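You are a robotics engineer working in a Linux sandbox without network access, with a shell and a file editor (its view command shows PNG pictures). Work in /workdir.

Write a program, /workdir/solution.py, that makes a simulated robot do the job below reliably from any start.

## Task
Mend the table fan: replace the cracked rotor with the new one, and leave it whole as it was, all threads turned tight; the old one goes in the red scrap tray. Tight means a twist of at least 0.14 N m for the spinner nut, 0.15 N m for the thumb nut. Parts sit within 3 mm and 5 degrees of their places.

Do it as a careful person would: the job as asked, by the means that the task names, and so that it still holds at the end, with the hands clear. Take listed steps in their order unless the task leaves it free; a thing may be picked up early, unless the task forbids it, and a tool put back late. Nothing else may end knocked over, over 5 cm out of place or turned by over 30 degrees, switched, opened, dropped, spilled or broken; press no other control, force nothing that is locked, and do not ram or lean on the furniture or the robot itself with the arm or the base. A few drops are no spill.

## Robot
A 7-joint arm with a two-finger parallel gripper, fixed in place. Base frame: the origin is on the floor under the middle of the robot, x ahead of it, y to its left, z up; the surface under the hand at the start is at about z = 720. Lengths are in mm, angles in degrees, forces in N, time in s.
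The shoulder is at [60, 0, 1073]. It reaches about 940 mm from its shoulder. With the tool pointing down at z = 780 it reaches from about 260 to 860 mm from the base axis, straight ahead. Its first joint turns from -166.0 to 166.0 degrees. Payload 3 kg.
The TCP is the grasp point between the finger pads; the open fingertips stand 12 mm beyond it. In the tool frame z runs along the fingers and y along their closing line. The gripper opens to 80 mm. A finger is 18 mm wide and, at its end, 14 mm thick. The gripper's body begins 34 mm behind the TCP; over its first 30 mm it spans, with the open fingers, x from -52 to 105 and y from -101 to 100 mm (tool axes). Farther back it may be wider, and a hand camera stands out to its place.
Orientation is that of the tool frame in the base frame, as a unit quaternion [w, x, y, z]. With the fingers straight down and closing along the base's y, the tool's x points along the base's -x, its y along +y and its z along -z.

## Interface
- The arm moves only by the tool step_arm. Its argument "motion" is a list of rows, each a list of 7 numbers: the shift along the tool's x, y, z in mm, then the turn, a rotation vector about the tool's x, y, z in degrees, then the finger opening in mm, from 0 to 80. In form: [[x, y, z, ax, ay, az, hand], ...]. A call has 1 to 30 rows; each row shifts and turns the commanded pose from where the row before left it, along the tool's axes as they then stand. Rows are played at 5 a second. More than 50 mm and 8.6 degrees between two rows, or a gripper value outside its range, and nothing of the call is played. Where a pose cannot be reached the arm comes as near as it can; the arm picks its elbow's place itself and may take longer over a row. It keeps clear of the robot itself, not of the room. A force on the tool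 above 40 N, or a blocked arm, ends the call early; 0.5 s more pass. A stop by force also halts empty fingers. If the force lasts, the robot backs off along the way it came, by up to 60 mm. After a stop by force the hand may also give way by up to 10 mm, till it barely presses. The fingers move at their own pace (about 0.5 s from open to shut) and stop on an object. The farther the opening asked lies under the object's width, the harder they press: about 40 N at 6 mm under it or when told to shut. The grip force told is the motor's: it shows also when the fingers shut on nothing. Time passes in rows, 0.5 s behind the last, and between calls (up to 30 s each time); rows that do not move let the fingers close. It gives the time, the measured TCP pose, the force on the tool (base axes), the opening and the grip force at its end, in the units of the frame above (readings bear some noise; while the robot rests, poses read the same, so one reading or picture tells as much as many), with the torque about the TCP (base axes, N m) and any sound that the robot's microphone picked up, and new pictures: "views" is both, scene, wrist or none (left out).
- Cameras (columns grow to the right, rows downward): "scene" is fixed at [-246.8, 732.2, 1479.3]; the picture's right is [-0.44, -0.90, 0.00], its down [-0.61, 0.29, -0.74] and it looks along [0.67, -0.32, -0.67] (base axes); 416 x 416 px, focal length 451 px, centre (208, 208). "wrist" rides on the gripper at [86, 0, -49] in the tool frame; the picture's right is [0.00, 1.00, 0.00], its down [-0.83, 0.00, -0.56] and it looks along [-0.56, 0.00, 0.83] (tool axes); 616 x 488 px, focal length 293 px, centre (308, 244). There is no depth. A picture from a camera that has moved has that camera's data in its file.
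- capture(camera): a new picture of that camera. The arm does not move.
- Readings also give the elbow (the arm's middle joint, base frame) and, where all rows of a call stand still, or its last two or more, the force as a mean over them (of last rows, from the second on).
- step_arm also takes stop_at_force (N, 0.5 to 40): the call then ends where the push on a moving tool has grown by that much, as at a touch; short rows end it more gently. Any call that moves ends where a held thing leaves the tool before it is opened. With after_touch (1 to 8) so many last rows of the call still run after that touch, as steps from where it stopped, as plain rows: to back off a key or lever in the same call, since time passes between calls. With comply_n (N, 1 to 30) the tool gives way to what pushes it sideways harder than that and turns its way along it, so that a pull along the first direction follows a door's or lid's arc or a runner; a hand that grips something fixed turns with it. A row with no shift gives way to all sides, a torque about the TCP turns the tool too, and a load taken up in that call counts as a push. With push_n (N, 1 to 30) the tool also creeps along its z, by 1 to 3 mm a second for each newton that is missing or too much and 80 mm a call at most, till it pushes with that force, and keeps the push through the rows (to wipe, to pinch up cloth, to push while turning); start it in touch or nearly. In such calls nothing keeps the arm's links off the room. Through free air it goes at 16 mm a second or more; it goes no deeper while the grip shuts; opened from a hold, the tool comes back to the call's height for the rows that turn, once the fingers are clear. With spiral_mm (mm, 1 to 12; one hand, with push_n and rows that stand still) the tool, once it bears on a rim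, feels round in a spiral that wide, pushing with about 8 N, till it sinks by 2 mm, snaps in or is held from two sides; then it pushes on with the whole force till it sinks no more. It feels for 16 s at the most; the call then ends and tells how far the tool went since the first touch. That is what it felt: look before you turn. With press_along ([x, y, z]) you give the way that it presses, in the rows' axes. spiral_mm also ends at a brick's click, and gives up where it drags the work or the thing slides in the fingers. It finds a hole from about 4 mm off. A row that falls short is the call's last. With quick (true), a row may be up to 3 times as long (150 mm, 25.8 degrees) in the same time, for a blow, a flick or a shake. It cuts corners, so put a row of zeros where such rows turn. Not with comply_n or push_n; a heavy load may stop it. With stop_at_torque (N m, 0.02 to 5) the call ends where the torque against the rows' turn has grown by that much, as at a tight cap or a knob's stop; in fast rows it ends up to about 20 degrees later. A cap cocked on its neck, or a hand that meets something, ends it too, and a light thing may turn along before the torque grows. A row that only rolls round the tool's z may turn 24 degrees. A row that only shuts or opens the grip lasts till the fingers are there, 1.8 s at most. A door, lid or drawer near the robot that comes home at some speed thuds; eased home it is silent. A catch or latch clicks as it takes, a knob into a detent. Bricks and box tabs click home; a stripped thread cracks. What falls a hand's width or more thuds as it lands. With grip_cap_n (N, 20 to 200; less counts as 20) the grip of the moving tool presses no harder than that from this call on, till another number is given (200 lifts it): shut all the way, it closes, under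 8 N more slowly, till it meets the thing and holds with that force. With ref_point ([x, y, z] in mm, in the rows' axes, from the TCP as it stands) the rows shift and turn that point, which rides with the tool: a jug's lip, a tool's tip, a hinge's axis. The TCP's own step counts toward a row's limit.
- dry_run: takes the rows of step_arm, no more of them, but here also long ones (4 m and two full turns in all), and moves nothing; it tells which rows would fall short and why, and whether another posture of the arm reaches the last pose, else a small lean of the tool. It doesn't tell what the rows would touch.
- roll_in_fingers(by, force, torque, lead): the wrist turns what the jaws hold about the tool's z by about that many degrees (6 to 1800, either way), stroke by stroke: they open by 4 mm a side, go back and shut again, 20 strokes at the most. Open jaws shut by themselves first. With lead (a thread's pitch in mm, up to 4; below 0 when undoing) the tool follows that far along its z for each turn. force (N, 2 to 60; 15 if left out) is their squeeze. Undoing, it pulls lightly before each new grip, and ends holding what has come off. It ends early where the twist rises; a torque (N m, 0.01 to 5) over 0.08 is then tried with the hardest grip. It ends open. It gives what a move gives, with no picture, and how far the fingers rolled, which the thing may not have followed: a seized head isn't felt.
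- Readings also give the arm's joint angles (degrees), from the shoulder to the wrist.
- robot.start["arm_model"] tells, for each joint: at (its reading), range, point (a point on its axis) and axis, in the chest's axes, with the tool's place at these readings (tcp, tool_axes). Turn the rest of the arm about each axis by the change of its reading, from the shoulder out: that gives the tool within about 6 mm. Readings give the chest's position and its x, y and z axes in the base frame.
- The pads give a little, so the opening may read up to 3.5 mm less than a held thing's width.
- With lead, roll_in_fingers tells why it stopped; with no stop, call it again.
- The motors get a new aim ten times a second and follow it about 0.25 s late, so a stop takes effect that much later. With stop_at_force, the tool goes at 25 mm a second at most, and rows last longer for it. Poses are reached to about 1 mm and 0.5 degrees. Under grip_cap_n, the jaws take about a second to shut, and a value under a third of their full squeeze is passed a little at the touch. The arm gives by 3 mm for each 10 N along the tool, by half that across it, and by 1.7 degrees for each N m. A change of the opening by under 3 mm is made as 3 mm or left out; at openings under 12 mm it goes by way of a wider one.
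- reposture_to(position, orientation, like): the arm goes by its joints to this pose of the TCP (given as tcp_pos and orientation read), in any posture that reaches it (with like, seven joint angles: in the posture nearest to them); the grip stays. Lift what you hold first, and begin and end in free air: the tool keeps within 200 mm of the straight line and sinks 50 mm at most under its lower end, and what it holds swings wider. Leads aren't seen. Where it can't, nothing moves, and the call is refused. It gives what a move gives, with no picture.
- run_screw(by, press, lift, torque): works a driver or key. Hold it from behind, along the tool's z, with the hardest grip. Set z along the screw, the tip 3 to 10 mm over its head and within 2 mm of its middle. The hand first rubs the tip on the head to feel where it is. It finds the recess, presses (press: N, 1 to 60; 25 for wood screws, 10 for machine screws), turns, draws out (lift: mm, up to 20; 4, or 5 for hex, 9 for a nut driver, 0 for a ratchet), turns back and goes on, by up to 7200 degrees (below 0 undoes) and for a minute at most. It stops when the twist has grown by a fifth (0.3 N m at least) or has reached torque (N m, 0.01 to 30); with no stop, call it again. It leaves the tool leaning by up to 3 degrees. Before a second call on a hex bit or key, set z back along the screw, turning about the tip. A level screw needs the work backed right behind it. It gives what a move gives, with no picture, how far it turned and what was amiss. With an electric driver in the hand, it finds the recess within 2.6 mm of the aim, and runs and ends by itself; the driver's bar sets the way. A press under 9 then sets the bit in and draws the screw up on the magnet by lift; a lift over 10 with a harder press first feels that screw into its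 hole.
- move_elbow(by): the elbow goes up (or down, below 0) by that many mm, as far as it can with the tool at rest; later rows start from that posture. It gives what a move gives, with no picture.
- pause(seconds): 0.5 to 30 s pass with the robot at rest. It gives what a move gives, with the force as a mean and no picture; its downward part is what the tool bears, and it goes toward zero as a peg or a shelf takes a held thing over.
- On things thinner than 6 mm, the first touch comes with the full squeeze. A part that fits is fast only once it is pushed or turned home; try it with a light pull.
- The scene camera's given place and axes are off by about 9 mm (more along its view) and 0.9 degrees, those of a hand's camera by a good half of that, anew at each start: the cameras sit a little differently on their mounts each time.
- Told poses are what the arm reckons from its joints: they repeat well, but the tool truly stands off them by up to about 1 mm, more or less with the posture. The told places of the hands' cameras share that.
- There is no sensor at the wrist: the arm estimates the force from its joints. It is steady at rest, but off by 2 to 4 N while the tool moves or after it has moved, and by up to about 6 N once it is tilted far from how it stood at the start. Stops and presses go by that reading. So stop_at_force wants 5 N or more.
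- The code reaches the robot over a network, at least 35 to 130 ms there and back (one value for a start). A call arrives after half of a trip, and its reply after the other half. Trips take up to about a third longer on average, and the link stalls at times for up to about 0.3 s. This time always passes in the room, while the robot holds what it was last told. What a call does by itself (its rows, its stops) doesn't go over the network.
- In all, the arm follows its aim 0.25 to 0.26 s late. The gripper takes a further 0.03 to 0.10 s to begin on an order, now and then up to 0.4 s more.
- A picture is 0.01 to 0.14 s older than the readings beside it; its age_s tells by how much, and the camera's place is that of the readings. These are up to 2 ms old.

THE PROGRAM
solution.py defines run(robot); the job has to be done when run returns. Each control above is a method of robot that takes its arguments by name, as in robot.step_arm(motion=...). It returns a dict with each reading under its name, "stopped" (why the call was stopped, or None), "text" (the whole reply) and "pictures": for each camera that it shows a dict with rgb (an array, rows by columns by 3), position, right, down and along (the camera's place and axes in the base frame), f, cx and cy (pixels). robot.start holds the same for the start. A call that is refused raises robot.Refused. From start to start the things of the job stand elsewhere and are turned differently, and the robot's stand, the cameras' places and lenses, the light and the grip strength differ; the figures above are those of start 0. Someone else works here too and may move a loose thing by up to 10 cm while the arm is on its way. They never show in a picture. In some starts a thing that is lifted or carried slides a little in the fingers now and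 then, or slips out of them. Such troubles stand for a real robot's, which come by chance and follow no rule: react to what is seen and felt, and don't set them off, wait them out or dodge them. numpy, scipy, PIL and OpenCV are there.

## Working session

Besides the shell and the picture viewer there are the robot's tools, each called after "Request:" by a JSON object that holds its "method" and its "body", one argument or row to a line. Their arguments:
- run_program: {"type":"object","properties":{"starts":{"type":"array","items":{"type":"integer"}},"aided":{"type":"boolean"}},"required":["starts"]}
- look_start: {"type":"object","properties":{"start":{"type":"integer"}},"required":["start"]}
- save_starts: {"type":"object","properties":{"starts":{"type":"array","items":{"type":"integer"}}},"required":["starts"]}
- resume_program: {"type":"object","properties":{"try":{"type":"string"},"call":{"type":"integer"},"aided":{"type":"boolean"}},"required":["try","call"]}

Start 0 reads:
time_s: 0.0
tcp_pos: [359.2, 325.7, 1059.5]
orientation: [0.0, 0.0, 1.0, 0.0]
wrist_force: [-0.1, 0.0, 0.0]
wrist_torque: [-0.01, -0.03, 0.0]
gripper_width: 80.1
finger_force: 0.0
joint angles: [47.3, -17.3, 0.1, 139.2, 0.0, 58.2, 47.4]
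elbow: [50.0, -10.9, 1399.0]
chest position: [0.0, 0.2, 1073.2]
chest axes: [[1.0, 0.0, 0.0], [0.0, 1.0, 0.0], [0.0, 0.0, 1.0]]
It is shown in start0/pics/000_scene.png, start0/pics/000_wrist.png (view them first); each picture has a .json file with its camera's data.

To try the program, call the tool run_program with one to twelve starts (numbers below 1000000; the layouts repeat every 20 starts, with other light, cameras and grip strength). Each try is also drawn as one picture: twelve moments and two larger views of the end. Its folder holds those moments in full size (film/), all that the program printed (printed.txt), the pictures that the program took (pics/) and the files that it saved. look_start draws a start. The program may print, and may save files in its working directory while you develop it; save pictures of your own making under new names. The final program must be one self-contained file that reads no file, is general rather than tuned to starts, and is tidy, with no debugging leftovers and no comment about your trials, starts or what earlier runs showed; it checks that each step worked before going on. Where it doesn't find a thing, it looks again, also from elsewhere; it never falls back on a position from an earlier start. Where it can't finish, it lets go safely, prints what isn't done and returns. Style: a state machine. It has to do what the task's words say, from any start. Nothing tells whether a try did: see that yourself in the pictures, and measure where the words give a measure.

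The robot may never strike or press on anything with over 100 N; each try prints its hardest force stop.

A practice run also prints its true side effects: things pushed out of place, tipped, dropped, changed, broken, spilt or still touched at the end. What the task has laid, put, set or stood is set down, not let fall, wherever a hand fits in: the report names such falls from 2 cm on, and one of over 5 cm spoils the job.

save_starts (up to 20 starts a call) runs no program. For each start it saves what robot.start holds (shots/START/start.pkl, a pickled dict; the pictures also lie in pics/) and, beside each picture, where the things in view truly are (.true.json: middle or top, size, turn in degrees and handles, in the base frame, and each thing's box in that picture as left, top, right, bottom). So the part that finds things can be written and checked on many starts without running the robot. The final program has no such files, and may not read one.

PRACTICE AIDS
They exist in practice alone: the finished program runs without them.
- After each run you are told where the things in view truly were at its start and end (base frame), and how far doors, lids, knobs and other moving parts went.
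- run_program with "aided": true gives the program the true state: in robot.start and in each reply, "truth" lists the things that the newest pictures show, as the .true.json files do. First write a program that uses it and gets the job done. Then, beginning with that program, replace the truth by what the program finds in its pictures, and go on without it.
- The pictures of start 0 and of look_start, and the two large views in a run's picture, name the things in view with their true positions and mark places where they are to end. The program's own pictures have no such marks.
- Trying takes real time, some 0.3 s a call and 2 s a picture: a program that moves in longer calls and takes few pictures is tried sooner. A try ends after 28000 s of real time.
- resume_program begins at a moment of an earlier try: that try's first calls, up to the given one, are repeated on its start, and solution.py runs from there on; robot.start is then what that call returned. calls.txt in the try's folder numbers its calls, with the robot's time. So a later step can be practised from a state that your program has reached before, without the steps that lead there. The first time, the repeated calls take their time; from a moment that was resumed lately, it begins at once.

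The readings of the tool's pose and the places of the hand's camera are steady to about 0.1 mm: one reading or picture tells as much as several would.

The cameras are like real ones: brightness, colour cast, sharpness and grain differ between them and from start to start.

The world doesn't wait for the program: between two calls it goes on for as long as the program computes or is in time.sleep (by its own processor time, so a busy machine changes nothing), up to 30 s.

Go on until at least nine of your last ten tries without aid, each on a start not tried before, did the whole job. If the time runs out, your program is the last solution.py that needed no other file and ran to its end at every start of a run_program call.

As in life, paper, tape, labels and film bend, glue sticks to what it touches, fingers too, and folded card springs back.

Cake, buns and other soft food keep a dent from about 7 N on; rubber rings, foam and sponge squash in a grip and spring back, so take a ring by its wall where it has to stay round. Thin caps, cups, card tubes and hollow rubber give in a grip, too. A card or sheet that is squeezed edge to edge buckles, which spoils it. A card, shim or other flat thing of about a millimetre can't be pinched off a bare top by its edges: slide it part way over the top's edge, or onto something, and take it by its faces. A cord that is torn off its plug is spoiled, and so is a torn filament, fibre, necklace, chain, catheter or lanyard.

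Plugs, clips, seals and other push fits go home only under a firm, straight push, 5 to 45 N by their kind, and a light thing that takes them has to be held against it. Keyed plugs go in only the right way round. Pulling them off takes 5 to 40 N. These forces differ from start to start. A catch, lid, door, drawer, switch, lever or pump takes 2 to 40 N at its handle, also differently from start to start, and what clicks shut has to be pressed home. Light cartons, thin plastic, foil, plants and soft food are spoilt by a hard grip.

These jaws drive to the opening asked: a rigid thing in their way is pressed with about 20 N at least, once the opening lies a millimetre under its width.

```bash
cd /workdir; ls -laR . | head -50; cat start0/pics/*.json; nproc; free -g; python3 -c "import sys,cv2,scipy,numpy;print(sys.version,cv2.__version__,scipy.__version__,numpy.__version__)"; pip list 2>/dev/null
```

```text
.:
total 16
drwxr-xr-x  4 agent agent 4096 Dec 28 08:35 .
drwxr-xr-x 22 root  root  4096 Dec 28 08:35 ..
drwxr-xr-x  2 agent agent 4096 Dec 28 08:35 pics
drwxr-xr-x  3 agent agent 4096 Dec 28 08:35 start0

./pics:
total 8
drwxr-xr-x 2 agent agent 4096 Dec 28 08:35 .
drwxr-xr-x 4 agent agent 4096 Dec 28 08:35 ..

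./start0:
total 12
drwxr-xr-x 3 agent agent 4096 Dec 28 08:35 .
drwxr-xr-x 4 agent agent 4096 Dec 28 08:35 ..
drwxr-xr-x 2 agent agent 4096 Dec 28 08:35 pics

./start0/pics:
total 832
drwxr-xr-x 2 agent agent   4096 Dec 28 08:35 .
drwxr-xr-x 3 agent agent   4096 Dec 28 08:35 ..
-rw-r--r-- 1 agent agent    198 Jan  1  1970 000_scene.json
-rw-r--r-- 1 agent agent 297541 Jan  1  1970 000_scene.png
-rw-r--r-- 1 agent agent    194 Jan  1  1970 000_wrist.json
-rw-r--r-- 1 agent agent 535375 Jan  1  1970 000_wrist.png
{"position": [-246.8, 732.2, 1479.3], "right": [-0.4367, -0.8996, 0.0], "down": [-0.6057, 0.2941, -0.7393], "along": [0.6651, -0.3229, -0.6733], "f": 450.7, "cx": 208.0, "cy": 208.0, "age_s": 0.127}{"position": [273.5, 325.7, 1108.1], "right": [-0.0005, 1.0, -0.0002], "down": [0.8273, 0.0006, 0.5617], "along": [0.5617, 0.0002, -0.8273], "f": 292.6, "cx": 308.0, "cy": 244.0, "age_s": 0.105}2
               total        used        free      shared  buff/cache   available
Mem:               3           0           3           0           0           3
Swap:              0           0           0
3.13.15 (main, Aug  5 2026, 12:25:43) [GCC 15.3.0] 4.12.0 1.16.1 2.3.5
```

View /workdir/start0/pics/000_scene.png

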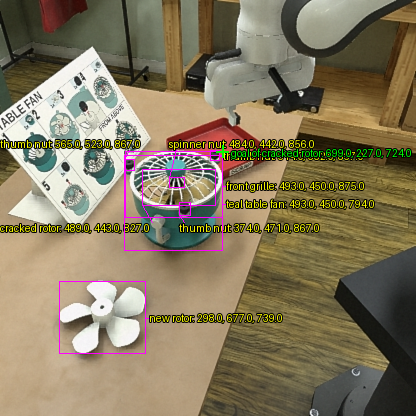

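View /workdir/start0/pics/000_wrist.png

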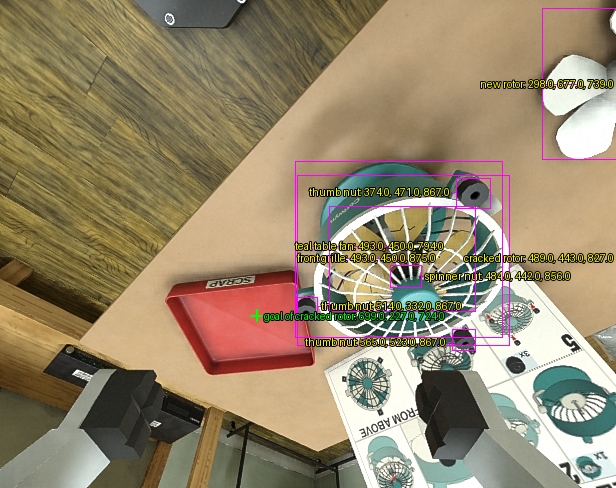

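Request:
{"method": "save_starts", "body": {
  "starts": [0,1,2,3,4,5,6,7,8,9,10,11,12,13,14,15,16,17,18,19]
}}

```text
shots/0: start.pkl, pics/000_scene.true.json, pics/000_wrist.true.json
shots/1: start.pkl, pics/000_scene.true.json, pics/000_wrist.true.json
shots/2: start.pkl, pics/000_scene.true.json, pics/000_wrist.true.json
shots/3: start.pkl, pics/000_scene.true.json, pics/000_wrist.true.json
shots/4: start.pkl, pics/000_scene.true.json, pics/000_wrist.true.json
shots/5: start.pkl, pics/000_scene.true.json, pics/000_wrist.true.json
shots/6: start.pkl, pics/000_scene.true.json, pics/000_wrist.true.json
shots/7: start.pkl, pics/000_scene.true.json, pics/000_wrist.true.json
shots/8: start.pkl, pics/000_scene.true.json, pics/000_wrist.true.json
shots/9: start.pkl, pics/000_scene.true.json, pics/000_wrist.true.json
shots/10: start.pkl, pics/000_scene.true.json, pics/000_wrist.true.json
shots/11: start.pkl, pics/000_scene.true.json, pics/000_wrist.true.json
shots/12: start.pkl, pics/000_scene.true.json, pics/000_wrist.true.json
shots/13: start.pkl, pics/000_scene.true.json, pics/000_wrist.true.json
shots/14: start.pkl, pics/000_scene.true.json, pics/000_wrist.true.json
shots/15: start.pkl, pics/000_scene.true.json, pics/000_wrist.true.json
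shots/16: start.pkl, pics/000_scene.true.json, pics/000_wrist.true.json
shots/17: start.pkl, pics/000_scene.true.json, pics/000_wrist.true.json
shots/18: start.pkl, pics/000_scene.true.json, pics/000_wrist.true.json
shots/19: start.pkl, pics/000_scene.true.json, pics/000_wrist.true.json
```

```bash
cd /workdir; ls -R shots/0; cat shots/0/pics/000_scene.true.json; echo; cat shots/0/pics/000_wrist.true.json; python3 -c "
import pickle,pprint
d=pickle.load(open('shots/0/start.pkl','rb'))
for k,v in d.items():
    if k!='pictures': print(k); pprint.pprint(v)
print({k:(v if k!='rgb' else v.shape) for k,v in d['pictures']['wrist'].items()})
"
```

```text
shots/0:
pics
start.pkl

shots/0/pics:
000_scene.json
000_scene.png
000_scene.true.json
000_wrist.json
000_wrist.png
000_wrist.true.json
{"time_s": 0.0, "things": [{"name": "new rotor", "centre": [298.0, 677.0, 739.0], "size": [166.0, 165.0, 38.0], "yaw": -166.0, "tilt": 0, "foot_top_z": [720.0, 758.0], "handles": [[299.0, 681.0, 751.0]], "box": [59, 281, 145, 353]}, {"name": "front grille", "centre": [493.0, 450.0, 875.0], "size": [219.0, 227.0, 40.0], "yaw": -45.0, "tilt": 0, "foot_top_z": [855.0, 895.0], "handles": [[484.0, 442.0, 887.0]], "box": [125, 151, 222, 217]}, {"name": "spinner nut", "centre": [484.0, 442.0, 856.0], "size": [32.0, 32.0, 19.0], "yaw": -45.0, "tilt": 0, "foot_top_z": [846.0, 865.0], "box": [169, 177, 184, 187]}, {"name": "thumb nut", "centre": [565.0, 523.0, 867.0], "size": [23.0, 23.0, 16.0], "yaw": -45.0, "tilt": 0, "foot_top_z": [859.0, 875.0], "box": [124, 159, 134, 170]}, {"name": "thumb nut", "centre": [374.0, 471.0, 867.0], "size": [23.0, 23.0, 16.0], "yaw": -45.0, "tilt": 0, "foot_top_z": [859.0, 875.0], "box": [179, 202, 190, 215]}, {"name": "thumb nut", "centre": [514.0, 332.0, 867.0], "size":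 [23.0, 23.0, 16.0], "yaw": -45.0, "tilt": 0, "foot_top_z": [859.0, 875.0], "box": [210, 150, 219, 160]}, {"name": "cracked rotor", "centre": [489.0, 443.0, 827.0], "size": [166.0, 165.0, 38.0], "yaw": -45.0, "tilt": 0, "foot_top_z": [808.0, 846.0], "handles": [[484.0, 442.0, 839.0]], "box": [142, 169, 215, 205]}, {"name": "fan scrap", "top": [699.0, 227.0, 724.0], "size": [214.0, 214.0], "yaw": -81.0}, {"name": "teal table fan", "centre": [493.0, 450.0, 794.0], "size": [238.0, 226.0, 148.0], "yaw": -45.0, "tilt": 0, "foot_top_z": [720.0, 868.0], "box": [124, 155, 222, 250]}]}
{"time_s": 0.0, "things": [{"name": "new rotor", "centre": [298.0, 677.0, 739.0], "size": [166.0, 165.0, 38.0], "yaw": -166.0, "tilt": 0, "foot_top_z": [720.0, 758.0], "handles": [[299.0, 681.0, 751.0]], "box": [542, 8, 616, 159]}, {"name": "front grille", "centre": [493.0, 450.0, 875.0], "size": [219.0, 227.0, 40.0], "yaw": -45.0, "tilt": 0, "foot_top_z": [855.0, 895.0], "handles": [[484.0, 442.0, 887.0]], "box": [297, 175, 509, 345]}, {"name": "spinner nut", "centre": [484.0, 442.0, 856.0], "size": [32.0, 32.0, 19.0], "yaw": -45.0, "tilt": 0, "foot_top_z": [846.0, 865.0], "box": [390, 265, 421, 287]}, {"name": "thumb nut", "centre": [565.0, 523.0, 867.0], "size": [23.0, 23.0, 16.0], "yaw": -45.0, "tilt": 0, "foot_top_z": [859.0, 875.0], "box": [452, 329, 475, 350]}, {"name": "thumb nut", "centre": [374.0, 471.0, 867.0], "size": [23.0, 23.0, 16.0], "yaw": -45.0, "tilt": 0, "foot_top_z": [859.0, 875.0], "box": [456, 178, 490, 208]}, {"name": "thumb nut", "centre": [514.0, 332.0, 867.0], "size": [23.0, 23.0, 16.0], "yaw": -45.0, "tilt": 0, "foot_top_z": [859.0, 875.0], "box": [296, 297, 317, 320]}, {"name": "cracked rotor", "centre": [489.0, 443.0, 827.0], "size": [166.0, 165.0, 38.0], "yaw": -45.0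, "tilt": 0, "foot_top_z": [808.0, 846.0], "handles": [[484.0, 442.0, 839.0]], "box": [329, 206, 475, 311]}, {"name": "fan scrap", "top": [699.0, 227.0, 724.0], "size": [214.0, 214.0], "yaw": -81.0}, {"name": "teal table fan", "centre": [493.0, 450.0, 794.0], "size": [238.0, 226.0, 148.0], "yaw": -45.0, "tilt": 0, "foot_top_z": [720.0, 868.0], "box": [295, 161, 502, 337]}]}stopped
None
text
('time_s: 0.0\n'
 'tcp_pos: [359.2, 325.7, 1059.5]\n'
 'orientation: [0.0, 0.0, 1.0, 0.0]\n'
 'wrist_force: [-0.1, 0.0, 0.0]\n'
 'wrist_torque: [-0.01, -0.03, 0.0]\n'
 'gripper_width: 80.1\n'
 'finger_force: 0.0\n'
 'joint angles: [47.3, -17.3, 0.1, 139.2, 0.0, 58.2, 47.4]\n'
 'elbow: [50.0, -10.9, 1399.0]\n'
 'chest position: [0.0, 0.2, 1073.2]\n'
 'chest axes: [[1.0, 0.0, 0.0], [0.0, 1.0, 0.0], [0.0, 0.0, 1.0]]')
time_s
0.0
tcp_pos
[359.2, 325.7, 1059.5]
orientation
[0.0, 0.0, 1.0, 0.0]
wrist_force
[-0.1, 0.0, 0.0]
wrist_torque
[-0.01, -0.03, 0.0]
gripper_width
80.1
finger_force
0.0
joint angles
[47.3, -17.3, 0.1, 139.2, 0.0, 58.2, 47.4]
elbow
[50.0, -10.9, 1399.0]
chest position
[0.0, 0.2, 1073.2]
chest axes
[[1.0, 0.0, 0.0], [0.0, 1.0, 0.0], [0.0, 0.0, 1.0]]
arm_model
{'at': [47.3, -17.29, 0.14, 139.15, 0.03, 58.15, 47.39],
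 'axis': [[0.0, 0.0, 1.0],
          [-0.7349, 0.6782, 0.0],
          [-0.2015, -0.2184, 0.9548],
          [-0.7365, 0.6764, -0.0007],
          [0.5747, 0.6252, -0.528],
          [-0.7363, 0.6766, -0.0003],
          [0.0, -0.0005, -1.0]],
 'point': [[60.0, 0.0, 0.0],
           [60.0, 0.0, 0.0],
           [-3.7, -69.0, 301.7],
           [49.6, -11.0, 326.2],
           [299.7, 261.2, 193.6],
           [299.7, 261.2, 193.6],
           [359.3, 326.0, 86.5]],
 'range': [[-164.0, 164.0],
           [-99.0, 99.0],
           [-164.0, 164.0],
           [6.0, 174.0],
           [-164.0, 164.0],
           [-33.0, 179.0],
           [-209.0, 119.0]],
 'slides': [False, False, False, False, False, False, False],
 'tcp': [359.3, 325.9, -13.5],
 'tool_axes': [[-1.0, -0.0005, 0.0],
               [-0.0005, 1.0, -0.0005],
               [0.0, -0.0005, -1.0]]}
{'position': array([ 273.5,  325.7, 1108.1]), 'right': array([-5.e-04,  1.e+00, -2.e-04]), 'down': array([8.273e-01, 6.000e-04, 5.617e-01]), 'along': array([ 5.617e-01,  2.000e-04, -8.273e-01]), 'f': 292.6, 'cx': 308.0, 'cy': 244.0, 'age_s': 0.105, 'rgb': (488, 616, 3)}
```

```bash
cd /workdir; mkdir -p tmp; python3 -c "
import pickle,cv2,numpy as np
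S=[pickle.load(open(f'shots/{i}/start.pkl','rb')) for i in range(20)]
for cam in ['scene','wrist']:
    ims=[s['pictures'][cam]['rgb'] for s in S]
    print([i.shape for i in ims])
    if cam=='scene':
        for k in range(2):
            im=ims[k*10:k*10+10]+[np.zeros_like(ims[0])]*2
            m=np.vstack([np.hstack(im[r*4:r*4+4]) for r in range(3)])
            cv2.imwrite(f'tmp/m_{cam}{k}.png',m[:,:,::-1])
    else:
        for k in range(2):
            im=ims[k*10:k*10+10]+[np.zeros_like(ims[0])]*2
            m=np.vstack([np.hstack(im[r*3:r*3+3]) for r in range(4)])
            cv2.imwrite(f'tmp/m_{cam}{k}.png',m[:,:,::-1])
"
```

```text
[(416, 416, 3), (416, 416, 3), (416, 416, 3), (416, 416, 3), (416, 416, 3), (416, 416, 3), (416, 416, 3), (416, 416, 3), (416, 416, 3), (416, 416, 3), (416, 416, 3), (416, 416, 3), (416, 416, 3), (416, 416, 3), (416, 416, 3), (416, 416, 3), (416, 416, 3), (416, 416, 3), (416, 416, 3), (416, 416, 3)]
[(488, 616, 3), (488, 616, 3), (488, 616, 3), (488, 616, 3), (488, 616, 3), (488, 616, 3), (488, 616, 3), (488, 616, 3), (488, 616, 3), (488, 616, 3), (488, 616, 3), (488, 616, 3), (488, 616, 3), (488, 616, 3), (488, 616, 3), (488, 616, 3), (488, 616, 3), (488, 616, 3), (488, 616, 3), (488, 616, 3)]
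```

View /workdir/tmp/m_scene0.png

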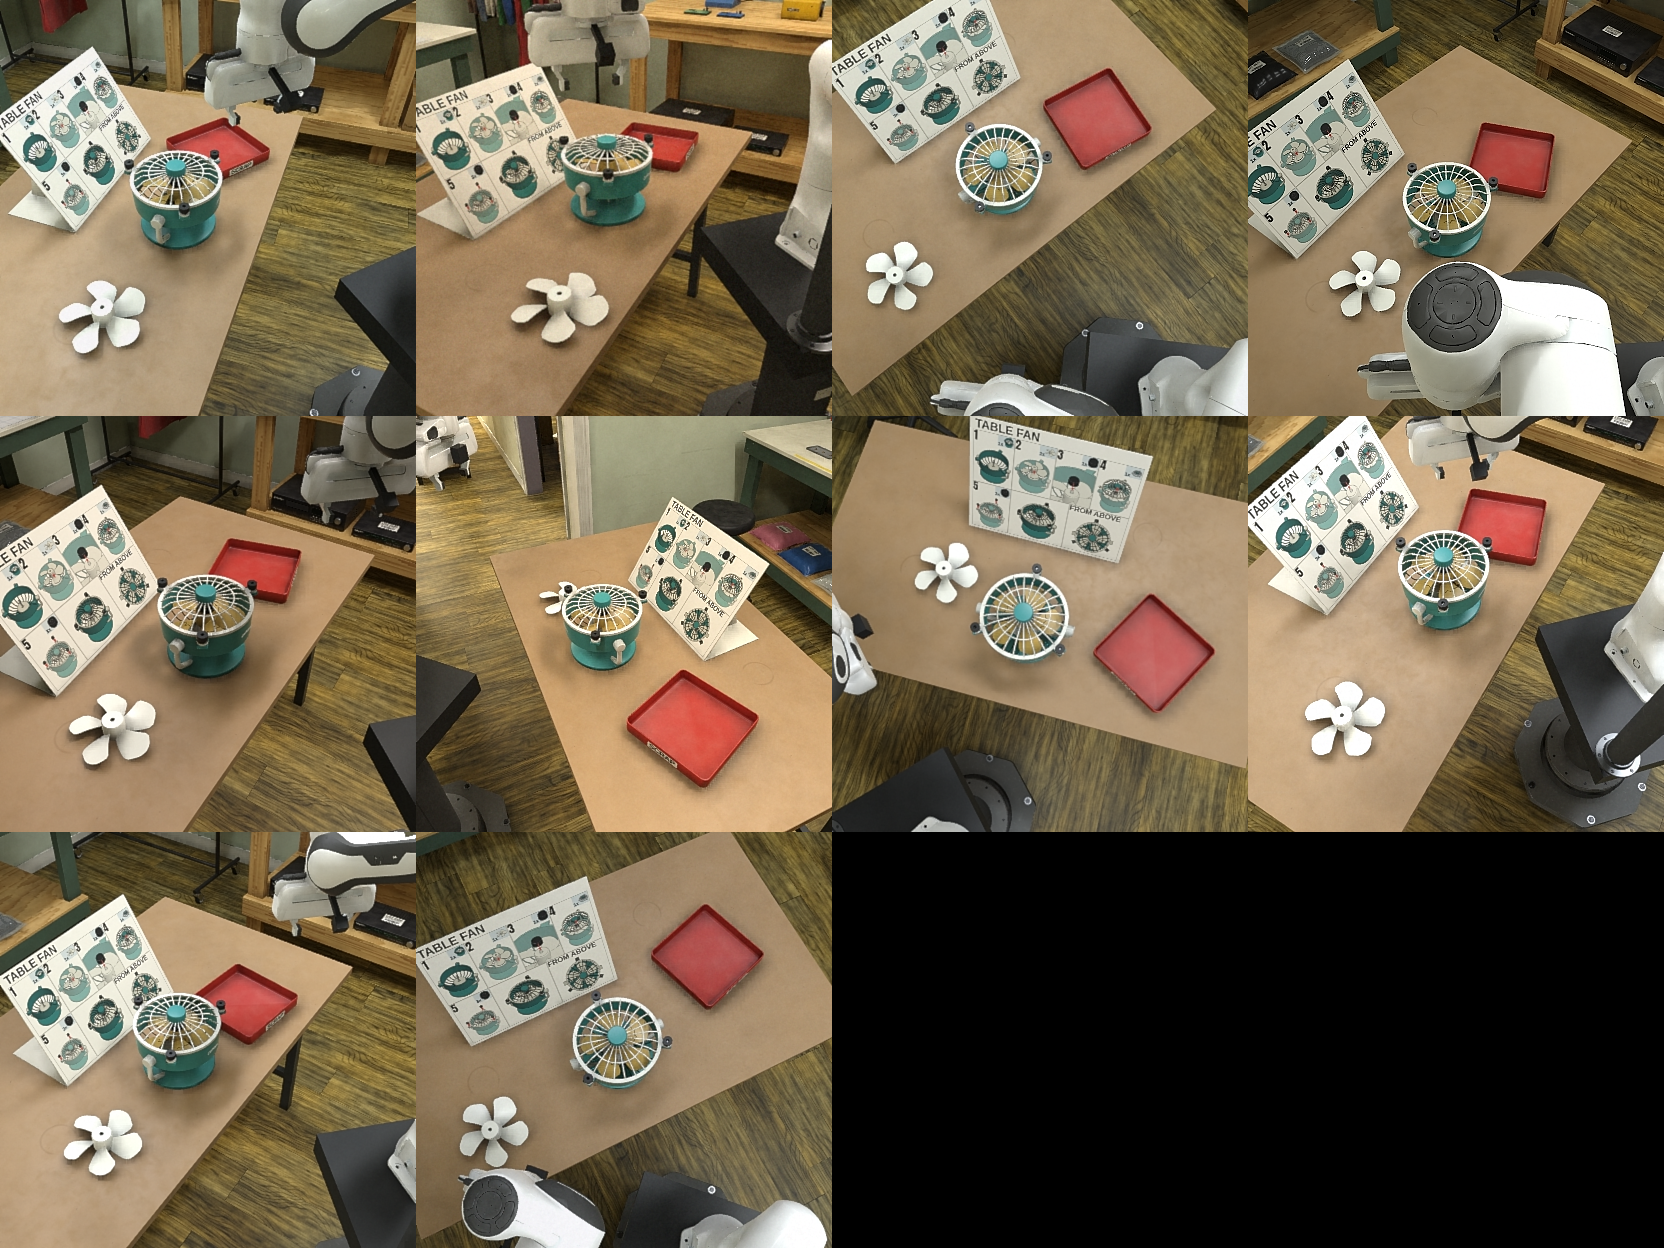

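View /workdir/tmp/m_scene1.png

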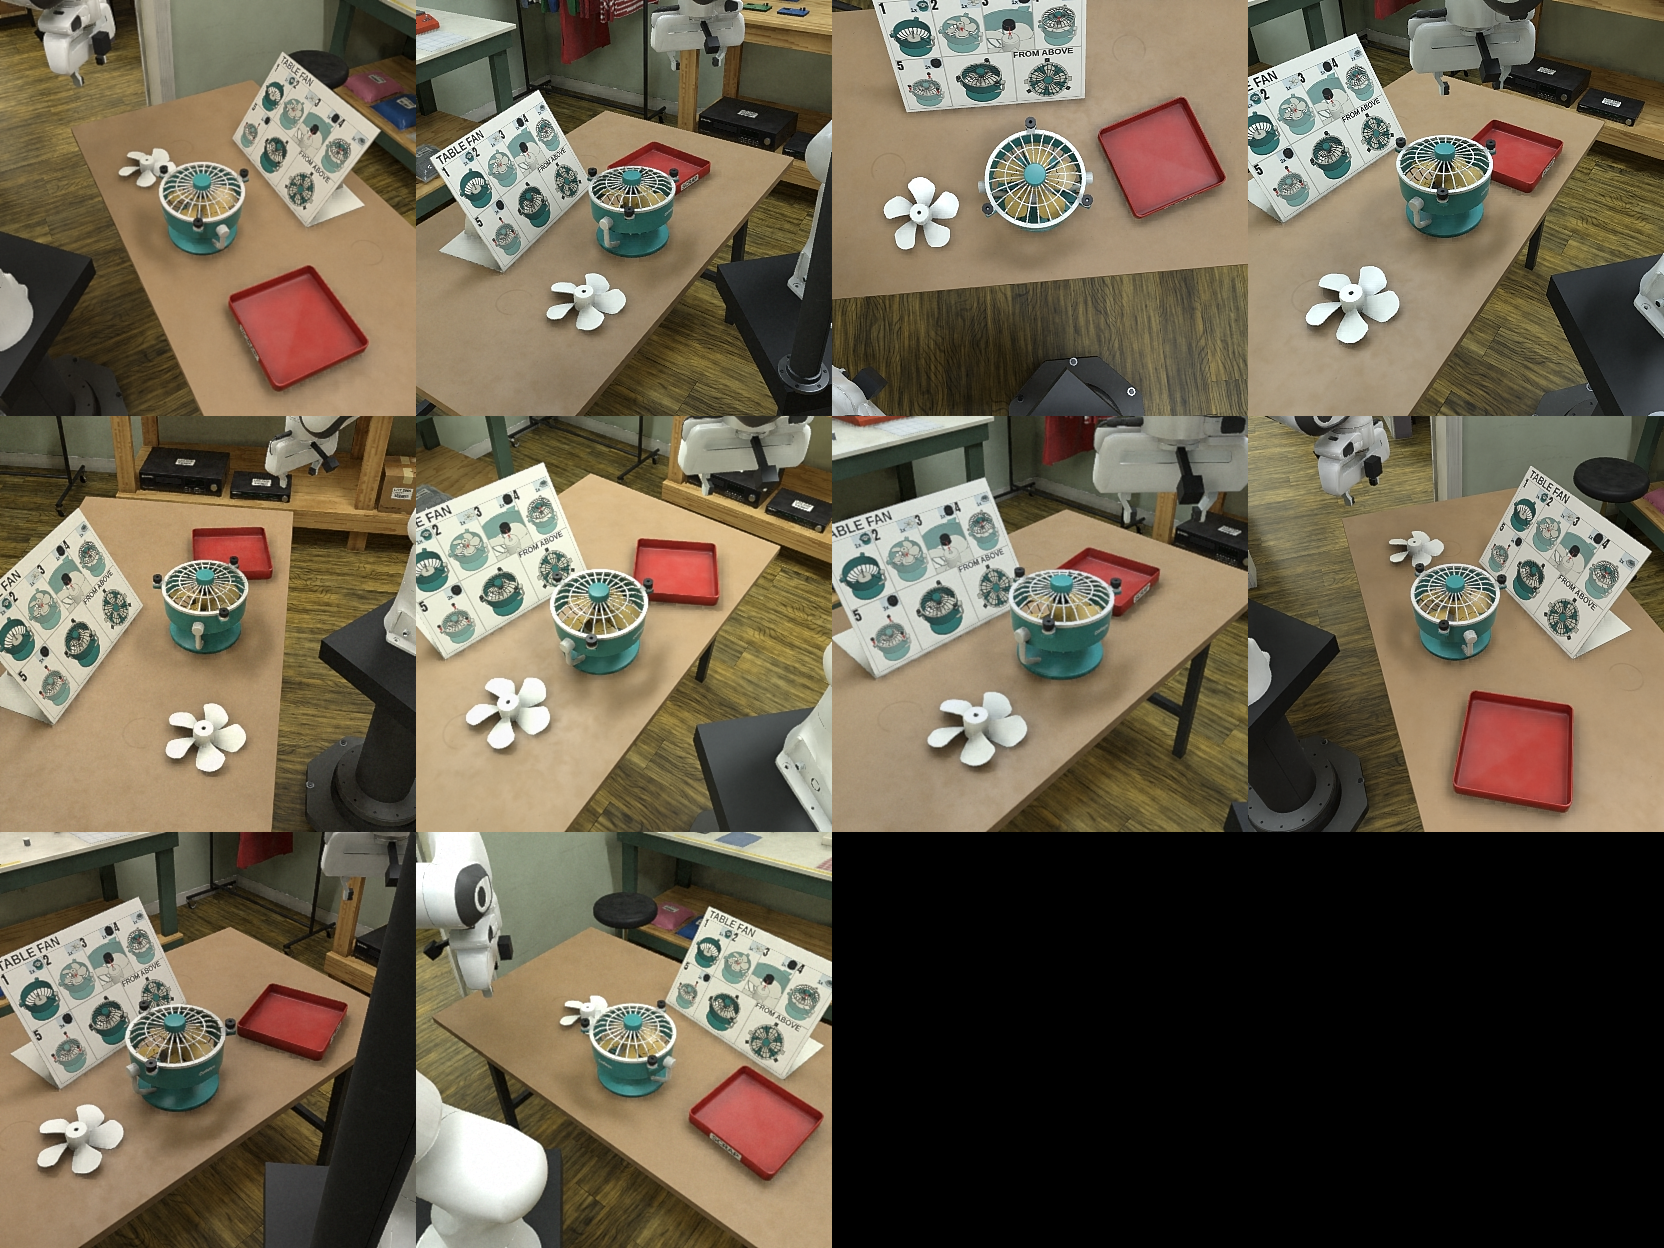

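View /workdir/tmp/m_wrist0.png

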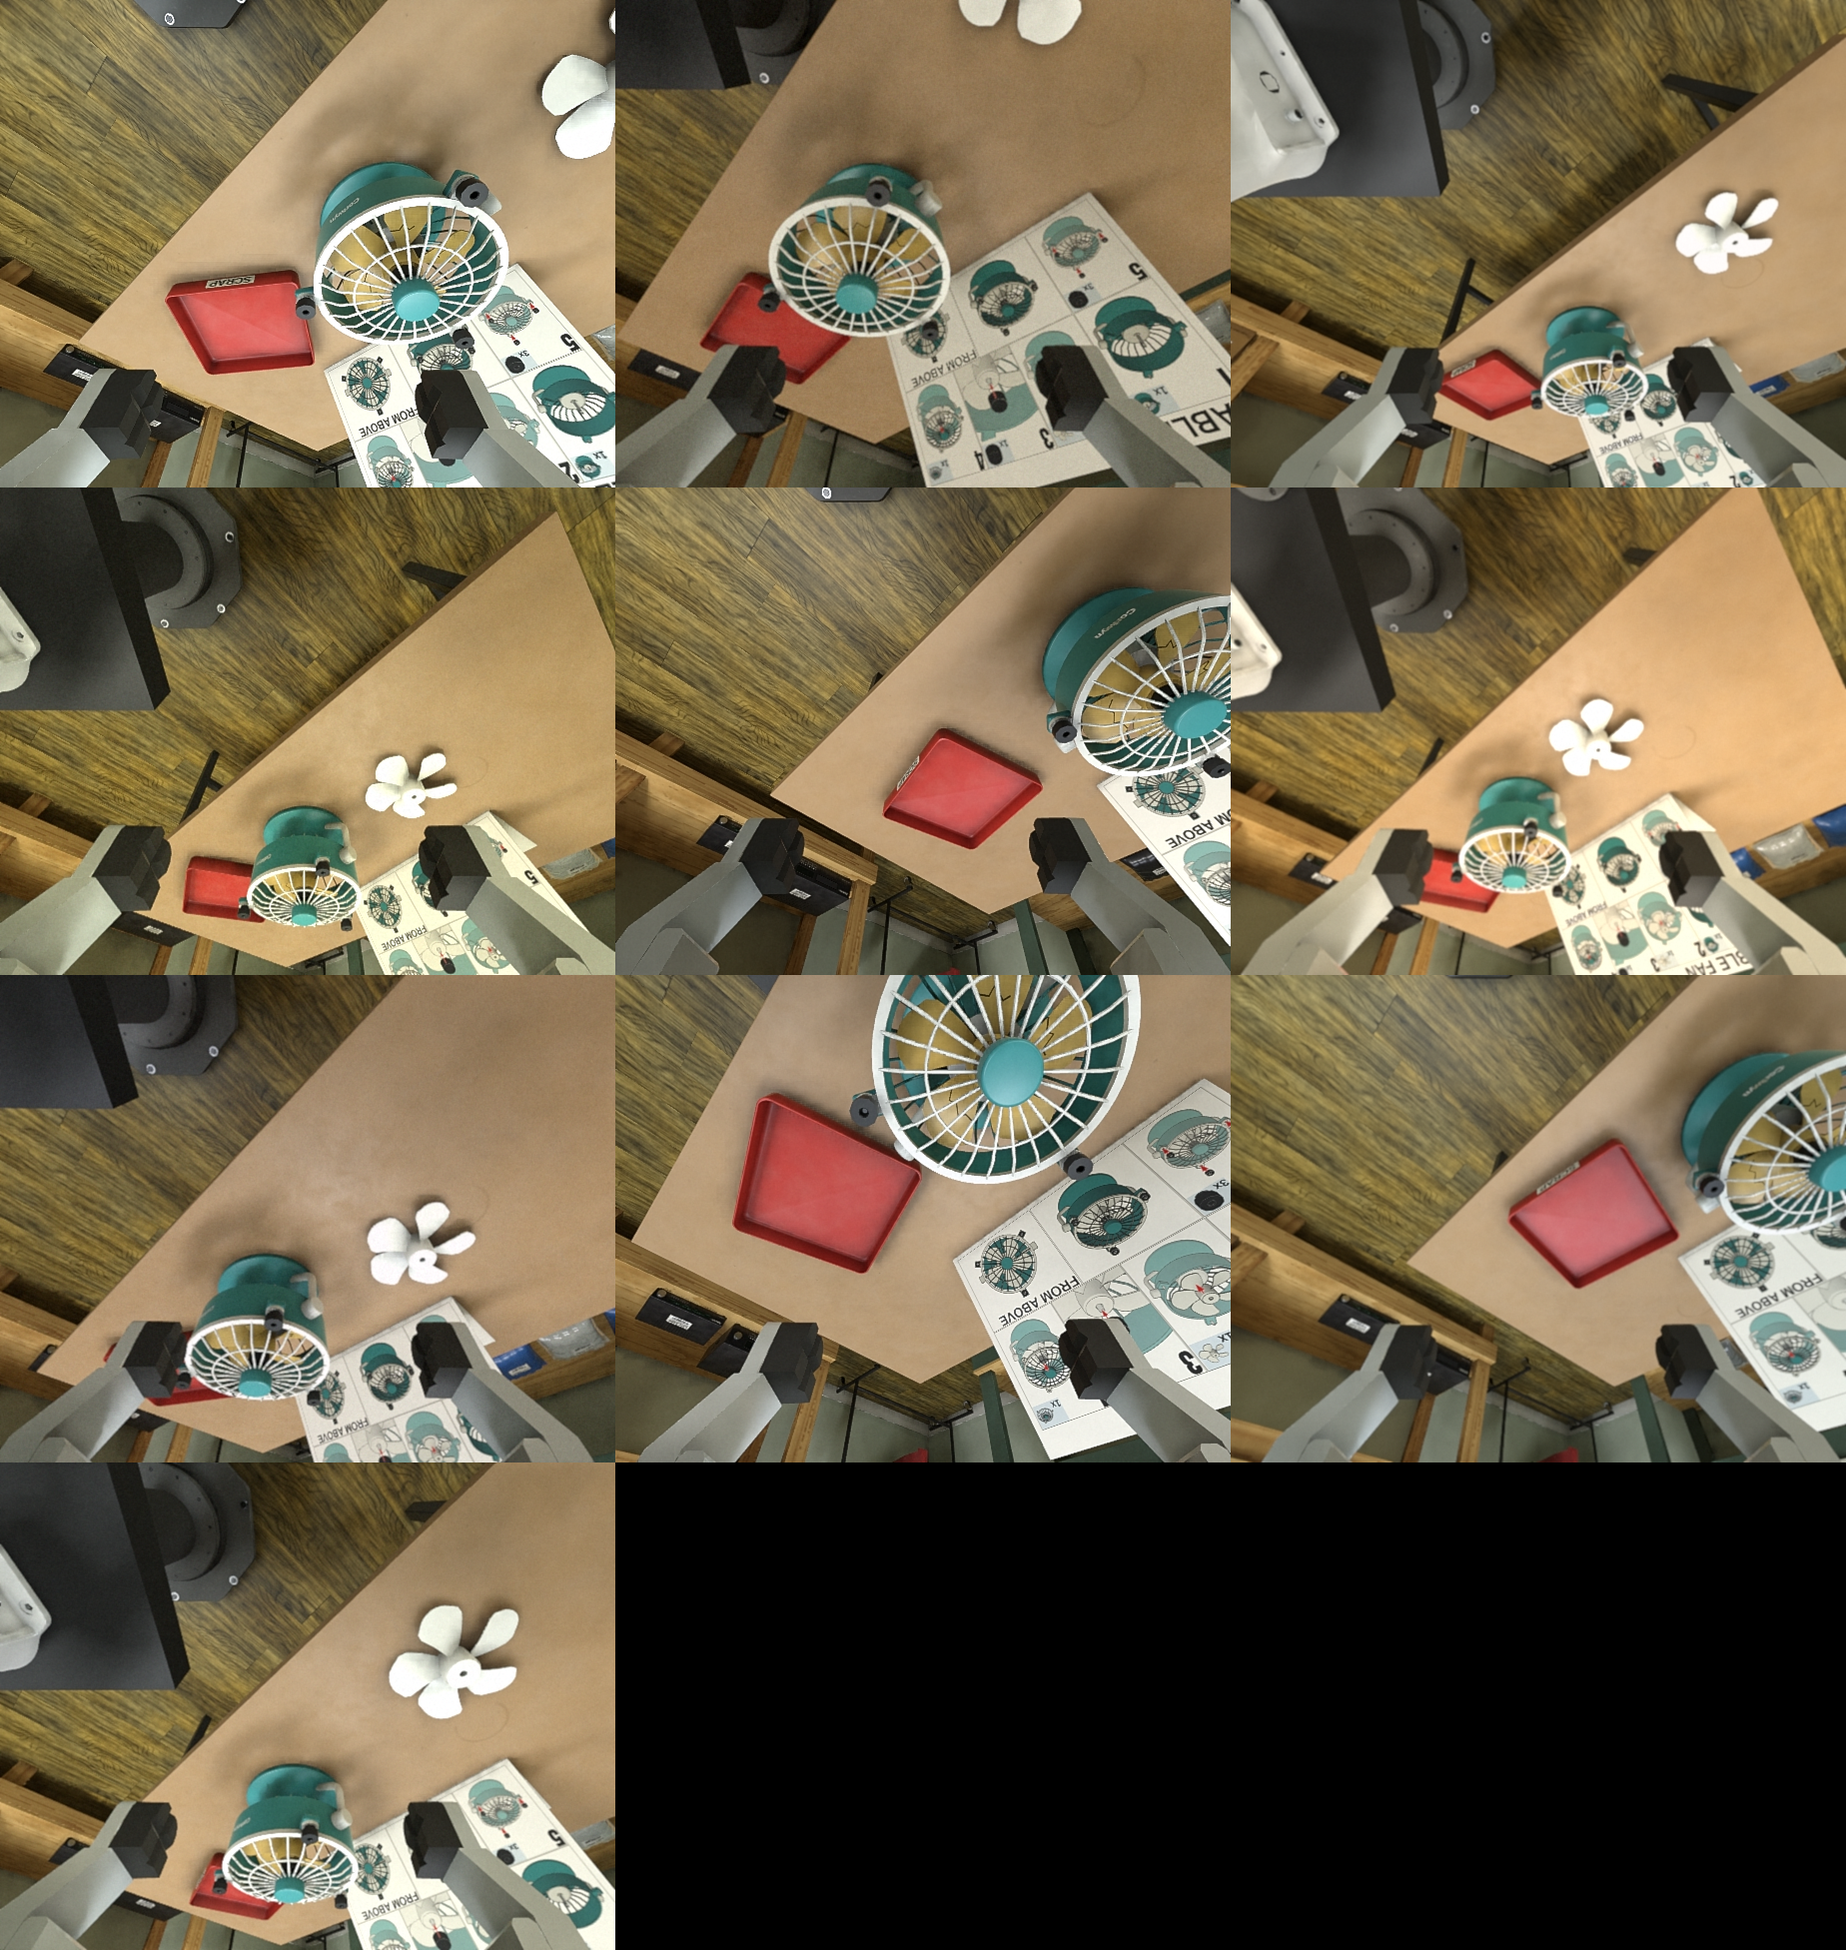

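```bash
cd /workdir; python3 -c "
import pickle,json,numpy as np
for i in range(20):
    s=pickle.load(open(f'shots/{i}/start.pkl','rb'))
    T={}
    for c in ['scene','wrist']:
        for t in json.load(open(f'shots/{i}/pics/000_{c}.true.json'))['things']:
            T[(t['name'],tuple(t.get('centre',t.get('top'))))]=t
    print(i,'tcp',s['tcp_pos'],s['orientation'],'chest',s['chest position'], s['joint angles'])
    for k,t in sorted(T.items()):
        print('    ',t['name'],t.get('centre',t.get('top')),t['size'],t['yaw'],t.get('foot_top_z'),t.get('handles',''))
" | sed 's/\.0\b//g' | head -150
```

```text
0 tcp [359.2, 325.7, 1059.5] [0, 0, 1, 0] chest [0, 0.2, 1073.2] [47.3, -17.3, 0.1, 139.2, 0, 58.2, 47.4]
     cracked rotor [489, 443, 827] [166, 165, 38] -45 [808, 846] [[484, 442, 839]]
     fan scrap [699, 227, 724] [214, 214] -81 None 
     front grille [493, 450, 875] [219, 227, 40] -45 [855, 895] [[484, 442, 887]]
     new rotor [298, 677, 739] [166, 165, 38] -166 [720, 758] [[299, 681, 751]]
     spinner nut [484, 442, 856] [32, 32, 19] -45 [846, 865] 
     teal table fan [493, 450, 794] [238, 226, 148] -45 [720, 868] 
     thumb nut [374, 471, 867] [23, 23, 16] -45 [859, 875] 
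     thumb nut [514, 332, 867] [23, 23, 16] -45 [859, 875] 
     thumb nut [565, 523, 867] [23, 23, 16] -45 [859, 875] 
1 tcp [201.3, 436.8, 1073.6] [0, 0, 1, 0] chest [0, 0, 1072.9] [71.6, -15.2, 0.5, 135, 0.1, 60.2, 72]
     cracked rotor [347, 373, 827] [166, 165, 38] -45 [808, 846] [[343, 371, 839]]
     fan scrap [594, 158, 724] [214, 214] -40 None 
     front grille [351, 379, 875] [219, 227, 40] -45 [855, 895] [[343, 371, 887]]
     leaflet [503, 585, 853] [420, 193, 265] -50 [720, 985] 
     new rotor [32, 552, 739] [166, 165, 38] 84 [720, 758] [[36, 549, 751]]
     spinner nut [343, 371, 856] [32, 32, 19] -45 [846, 865] 
     teal table fan [351, 380, 794] [238, 226, 148] -45 [720, 868] 
     thumb nut [233, 401, 867] [23, 23, 16] -45 [859, 875] 
     thumb nut [372, 261, 867] [23, 23, 16] -45 [859, 875] 
     thumb nut [424, 452, 867] [23, 23, 16] -45 [859, 875] 
2 tcp [53.7, 377.3, 1115.7] [0, 0, 1, 0] chest [-0.2, 0, 1073] [69, -34.2, 18.9, 143.1, 11.2, 69.9, 80.9]
     cracked rotor [524, 479, 827] [166, 165, 38] -45 [808, 846] [[520, 477, 839]]
     fan scrap [725, 246, 724] [214, 214] -53 None 
     front grille [528, 485, 875] [219, 227, 40] -45 [855, 895] [[520, 477, 887]]
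     new rotor [247, 701, 739] [166, 165, 38] -89 [720, 758] [[243, 703, 751]]
     spinner nut [520, 477, 856] [32, 32, 19] -45 [846, 865] 
     thumb nut [410, 507, 867] [23, 23, 16] -45 [859, 875] 
     thumb nut [549, 367, 867] [23, 23, 16] -45 [859, 875] 
     thumb nut [600, 558, 867] [23, 23, 16] -45 [859, 875] 
3 tcp [20.3, 442.7, 1080.9] [0, 0, 1, 0] chest [0.1, -0, 1072.9] [59.7, -21.8, 32.8, 136.4, 13.1, 62.8, 84.5]
     cracked rotor [489, 443, 827] [166, 165, 38] -45 [808, 846] [[484, 442, 839]]
     fan scrap [696, 252, 724] [214, 214] -16 None 
     front grille [493, 450, 875] [219, 227, 40] -45 [855, 895] [[484, 442, 887]]
     new rotor [328, 637, 739] [166, 165, 38] 143 [720, 758] [[332, 639, 751]]
     spinner nut [484, 442, 856] [32, 32, 19] -45 [846, 865] 
     thumb nut [374, 471, 867] [23, 23, 16] -45 [859, 875] 
     thumb nut [514, 332, 867] [23, 23, 16] -45 [859, 875] 
     thumb nut [565, 523, 867] [23, 23, 16] -45 [859, 875] 
4 tcp [387.8, 215.2, 1074.3] [0, 0, 1, 0] chest [0, -0.1, 1072.9] [33.1, -27.6, 0.2, 145.9, 0, 61.6, 33.2]
     cracked rotor [453, 479, 827] [166, 165, 38] -45 [808, 846] [[449, 477, 839]]
     fan scrap [714, 284, 724] [214, 214] -31 None 
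     front grille [457, 485, 875] [219, 227, 40] -45 [855, 895] [[449, 477, 887]]
     new rotor [268, 703, 739] [166, 165, 38] -10 [720, 758] [[266, 699, 751]]
     spinner nut [449, 477, 856] [32, 32, 19] -45 [846, 865] 
     teal table fan [458, 486, 794] [238, 226, 148] -45 [720, 868] 
     thumb nut [339, 507, 867] [23, 23, 16] -45 [859, 875] 
     thumb nut [479, 367, 867] [23, 23, 16] -45 [859, 875] 
     thumb nut [530, 558, 867] [23, 23, 16] -45 [859, 875] 
5 tcp [-3, 485.1, 1118.8] [0, 0, 1, 0] chest [0, -0.1, 1072.8] [43.7, -18.8, 48.8, 124.4, 15.1, 68.9, 85.4]
     cracked rotor [418, 443, 827] [166, 165, 38] -45 [808, 846] [[414, 442, 839]]
     fan scrap [705, 272, 724] [214, 214] -22 None 
     front grille [422, 450, 875] [219, 227, 40] -45 [855, 895] [[414, 442, 887]]
     new rotor [227, 594, 739] [166, 165, 38] 32 [720, 758] [[227, 589, 751]]
     spinner nut [414, 442, 856] [32, 32, 19] -45 [846, 865] 
     thumb nut [304, 471, 867] [23, 23, 16] -45 [859, 875] 
     thumb nut [443, 332, 867] [23, 23, 16] -45 [859, 875] 
     thumb nut [494, 523, 867] [23, 23, 16] -45 [859, 875] 
6 tcp [167.5, 436.3, 1040.1] [0, -0.001, 1, 0] chest [-0, -0.1, 1073] [75.9, -14.7, 0.2, 139.7, 0, 55, 76]
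     cracked rotor [489, 373, 827] [166, 165, 38] -45 [808, 846] [[484, 371, 839]]
     fan scrap [727, 155, 724] [214, 214] -75 None 
     front grille [493, 379, 875] [219, 227, 40] -45 [855, 895] [[484, 371, 887]]
     new rotor [377, 619, 739] [166, 165, 38] 19 [720, 758] [[376, 615, 751]]
     spinner nut [484, 371, 856] [32, 32, 19] -45 [846, 865] 
     teal table fan [493, 380, 794] [238, 226, 148] -45 [720, 868] 
     thumb nut [374, 401, 867] [23, 23, 16] -45 [859, 875] 
     thumb nut [514, 261, 867] [23, 23, 16] -45 [859, 875] 
     thumb nut [565, 452, 867] [23, 23, 16] -45 [859, 875] 
7 tcp [360, 348.4, 1071.8] [0, 0, 1, 0] chest [-0.1, -0.2, 1072.8] [49.1, -15, 0.2, 135, 0, 59.9, 49.2]
     cracked rotor [312, 408, 827] [166, 165, 38] -45 [808, 846] [[308, 407, 839]]
     fan scrap [494, 199, 724] [214, 214] -28 None 
     front grille [316, 415, 875] [219, 227, 40] -45 [855, 895] [[308, 407, 887]]
     leaflet [554, 614, 853] [420, 193, 265] -45 [720, 985] 
     new rotor [56, 686, 739] [166, 165, 38] -171 [720, 758] [[58, 690, 751]]
     red scrap tray [494, 199, 737] [220, 220, 35] -28 [720, 755] 
     spinner nut [308, 407, 856] [32, 32, 19] -45 [846, 865] 
     teal table fan [316, 415, 794] [238, 226, 148] -45 [720, 868] 
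     thumb nut [197, 436, 867] [23, 23, 16] -45 [859, 875] 
     thumb nut [337, 296, 867] [23, 23, 16] -45 [859, 875] 
     thumb nut [388, 487, 867] [23, 23, 16] -45 [859, 875] 
8 tcp [419.3, 176.1, 1104.9] [0.001, 0, 1, 0] chest [-0.2, 0.1, 1073.2] [25.9, -27.5, 0.2, 141.3, 0.1, 66.1, 26.1]
     cracked rotor [453, 479, 827] [166, 165, 38] -45 [808, 846] [[449, 477, 839]]
     fan scrap [621, 274, 724] [214, 214] -52 None 
     front grille [457, 485, 875] [219, 227, 40] -45 [855, 895] [[449, 477, 887]]
     new rotor [245, 678, 739] [166, 165, 38] -51 [720, 758] [[241, 677, 751]]
     red scrap tray [621, 274, 737] [220, 220, 35] -52 [720, 755] 
     spinner nut [449, 477, 856] [32, 32, 19] -45 [846, 865] 
     thumb nut [339, 507, 867] [23, 23, 16] -45 [859, 875] 
     thumb nut [479, 367, 867] [23, 23, 16] -45 [859, 875] 
     thumb nut [530, 558, 867] [23, 23, 16] -45 [859, 875] 
9 tcp [43.2, 393.5, 1035] [0, 0, 1, -0.001] chest [0.1, -0, 1073] [67.7, -26.7, 24, 149.2, 12.8, 56.2, 82.3]
     cracked rotor [418, 373, 827] [166, 165, 38] -45 [808, 846] [[414, 371, 839]]
     fan scrap [747, 235, 724] [214, 214] -27 None 
     front grille [422, 379, 875] [219, 227, 40] -45 [855, 895] [[414, 371, 887]]
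     new rotor [129, 598, 739] [166, 165, 38] 58 [720, 758] [[131, 594, 751]]
     spinner nut [414, 371, 856] [32, 32, 19] -45 [846, 865] 
     thumb nut [304, 401, 867] [23, 23, 16] -45 [859, 875] 
     thumb nut [443, 261, 867] [23, 23, 16] -45 [859, 875] 
     thumb nut [494, 452, 867] [23, 23, 16] -45 [859, 875] 
10 tcp [119.2, 429.6, 1115.1] [0, -0.001, 1, -0.001] chest [-0.3, -0.1, 1073] [75.9, -21.7, 5.7, 134.8, 2.3, 66.9, 80.2]
     cracked rotor [383, 408, 827] [166, 165, 38] -45 [808, 846] [[378, 407, 839]]
     fan scrap [658, 204, 724] [214, 214] -47 None 
     front grille [386, 415, 875] [219, 227, 40] -45 [855, 895] [[378, 407, 887]]
     new rotor [142, 575, 739] [166, 165, 38] 137 [720, 758] [[147, 576, 751]]
     spinner nut [378, 407, 856] [32, 32, 19] -45 [846, 865] 
     teal table fan [387, 415, 794] [238, 226, 148] -45 [720, 868] 
     thumb nut [268, 436, 867] [23, 23, 16] -45 [859, 875] 
     thumb nut [408, 296, 867] [23, 23, 16] -45 [859, 875] 
     thumb nut [459, 487, 867] [23, 23, 16] -45 [859, 875] 
11 tcp [394.6, 210.9, 1129.9] [0, 0, 1, 0] chest [-0, 0.1, 1073] [31.1, -29.1, 1, 138.9, 0.5, 70.2, 31.7]
     cracked rotor [347, 373, 827] [166, 165, 38] -45 [808, 846] [[343, 371, 839]]
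     fan scrap [620, 232, 724] [214, 214] -53 None 
     front grille [351, 379, 875] [219, 227, 40] -45 [855, 895] [[343, 371, 887]]
     new rotor [121, 519, 739] [166, 165, 38] 172 [720, 758] [[123, 523, 751]]
     spinner nut [343, 371, 856] [32, 32, 19] -45 [846, 865] 
     teal table fan [351, 380, 794] [238, 226, 148] -45 [720, 868] 
     thumb nut [233, 401, 867] [23, 23, 16] -45 [859, 875] 
     thumb nut [372, 261, 867] [23, 23, 16] -45 [859, 875] 
     thumb nut [424, 452, 867] [23, 23, 16] -45 [859, 875] 
12 tcp [-29.7, 441.1, 1119.6] [-0.001, 0, 1, 0] chest [0.1, -0, 1073.3] [62.9, -23.2, 34.4, 131.2, 13.9, 68.8, 90]
     cracked rotor [418, 514, 827] [166, 165, 38] -45 [808, 846] [[414, 513, 839]]
     fan scrap [654, 349, 724] [214, 214] -27 None 
     front grille [422, 521, 875] [219, 227, 40] -45 [855, 895] [[414, 513, 887]]
     new rotor [212, 678, 739] [166, 165, 38] -39 [720, 758] [[208, 676, 751]]
     spinner nut [414, 513, 856] [32, 32, 19] -45 [846, 865] 
     thumb nut [304, 542, 867] [23, 23, 16] -45 [859, 875] 
     thumb nut [443, 403, 867] [23, 23, 16] -45 [859, 875] 
     thumb nut [494, 593, 867] [23, 23, 16] -45 [859, 875] 
13 tcp [345.3, 340.1, 1065.9] [-0.001, 0, 1, -0.001] chest [0.1, 0, 1072.9] [50.9, -17.4, -0.8, 138.3, -0.3, 59.2, 50.2]
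     cracked rotor [418, 373, 827] [166, 165, 38] -45 [808, 846] [[414, 371, 839]]
     fan scrap [576, 157, 724] [214, 214] -45 None 
     front grille [422, 379, 875] [219, 227, 40] -45 [855, 895] [[414, 371, 887]]
     new rotor [200, 596, 739] [166, 165, 38] -51 [720, 758] [[196, 595, 751]]
     red scrap tray [576, 157, 737] [220, 220, 35] -45 [720, 755] 
     spinner nut [414, 371, 856] [32, 32, 19] -45 [846, 865] 
     teal table fan [422, 380, 794] [238, 226, 148] -45 [720, 868] 
     thumb nut [304, 401, 867] [23, 23, 16] -45 [859, 875] 
     thumb nut [443, 261, 867] [23, 23, 16] -45 [859, 875] 
     thumb nut [494, 452, 867] [23, 23, 16] -45 [859, 875] 
14 tcp [416.7, 91.5, 1029.4] [0, 0, 1, 0] chest [0.1, -0.1, 1073] [13.8, -29.1, 0.6, 154.1, 0.3, 55, 14.1]
     cracked rotor [383, 408, 827] [166, 165, 38] -45 [808, 846] [[378, 407, 839]]
     fan scrap [582, 165, 724] [214, 214] -34 None 
     front grille [386, 415, 875] [219, 227, 40] -45 [855, 895] [[378, 407, 887]]
     new rotor [106, 613, 739] [166, 165, 38] 74 [720, 758] [[109, 610, 751]]
     red scrap tray [582, 165, 737] [220, 220, 35] -34 [720, 755] 
     spinner nut [378, 407, 856] [32, 32, 19] -45 [846, 865] 
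     teal table fan [387, 415, 794] [238, 226, 148] -45 [720, 868] 
     thumb nut [268, 436, 867] [23, 23, 16] -45 [859, 875] 
     thumb nut [408, 296, 867] [23, 23, 16] -45 [859, 875] 
     thumb nut [459, 487, 867] [23, 23, 16] -45 [859, 875] 
```

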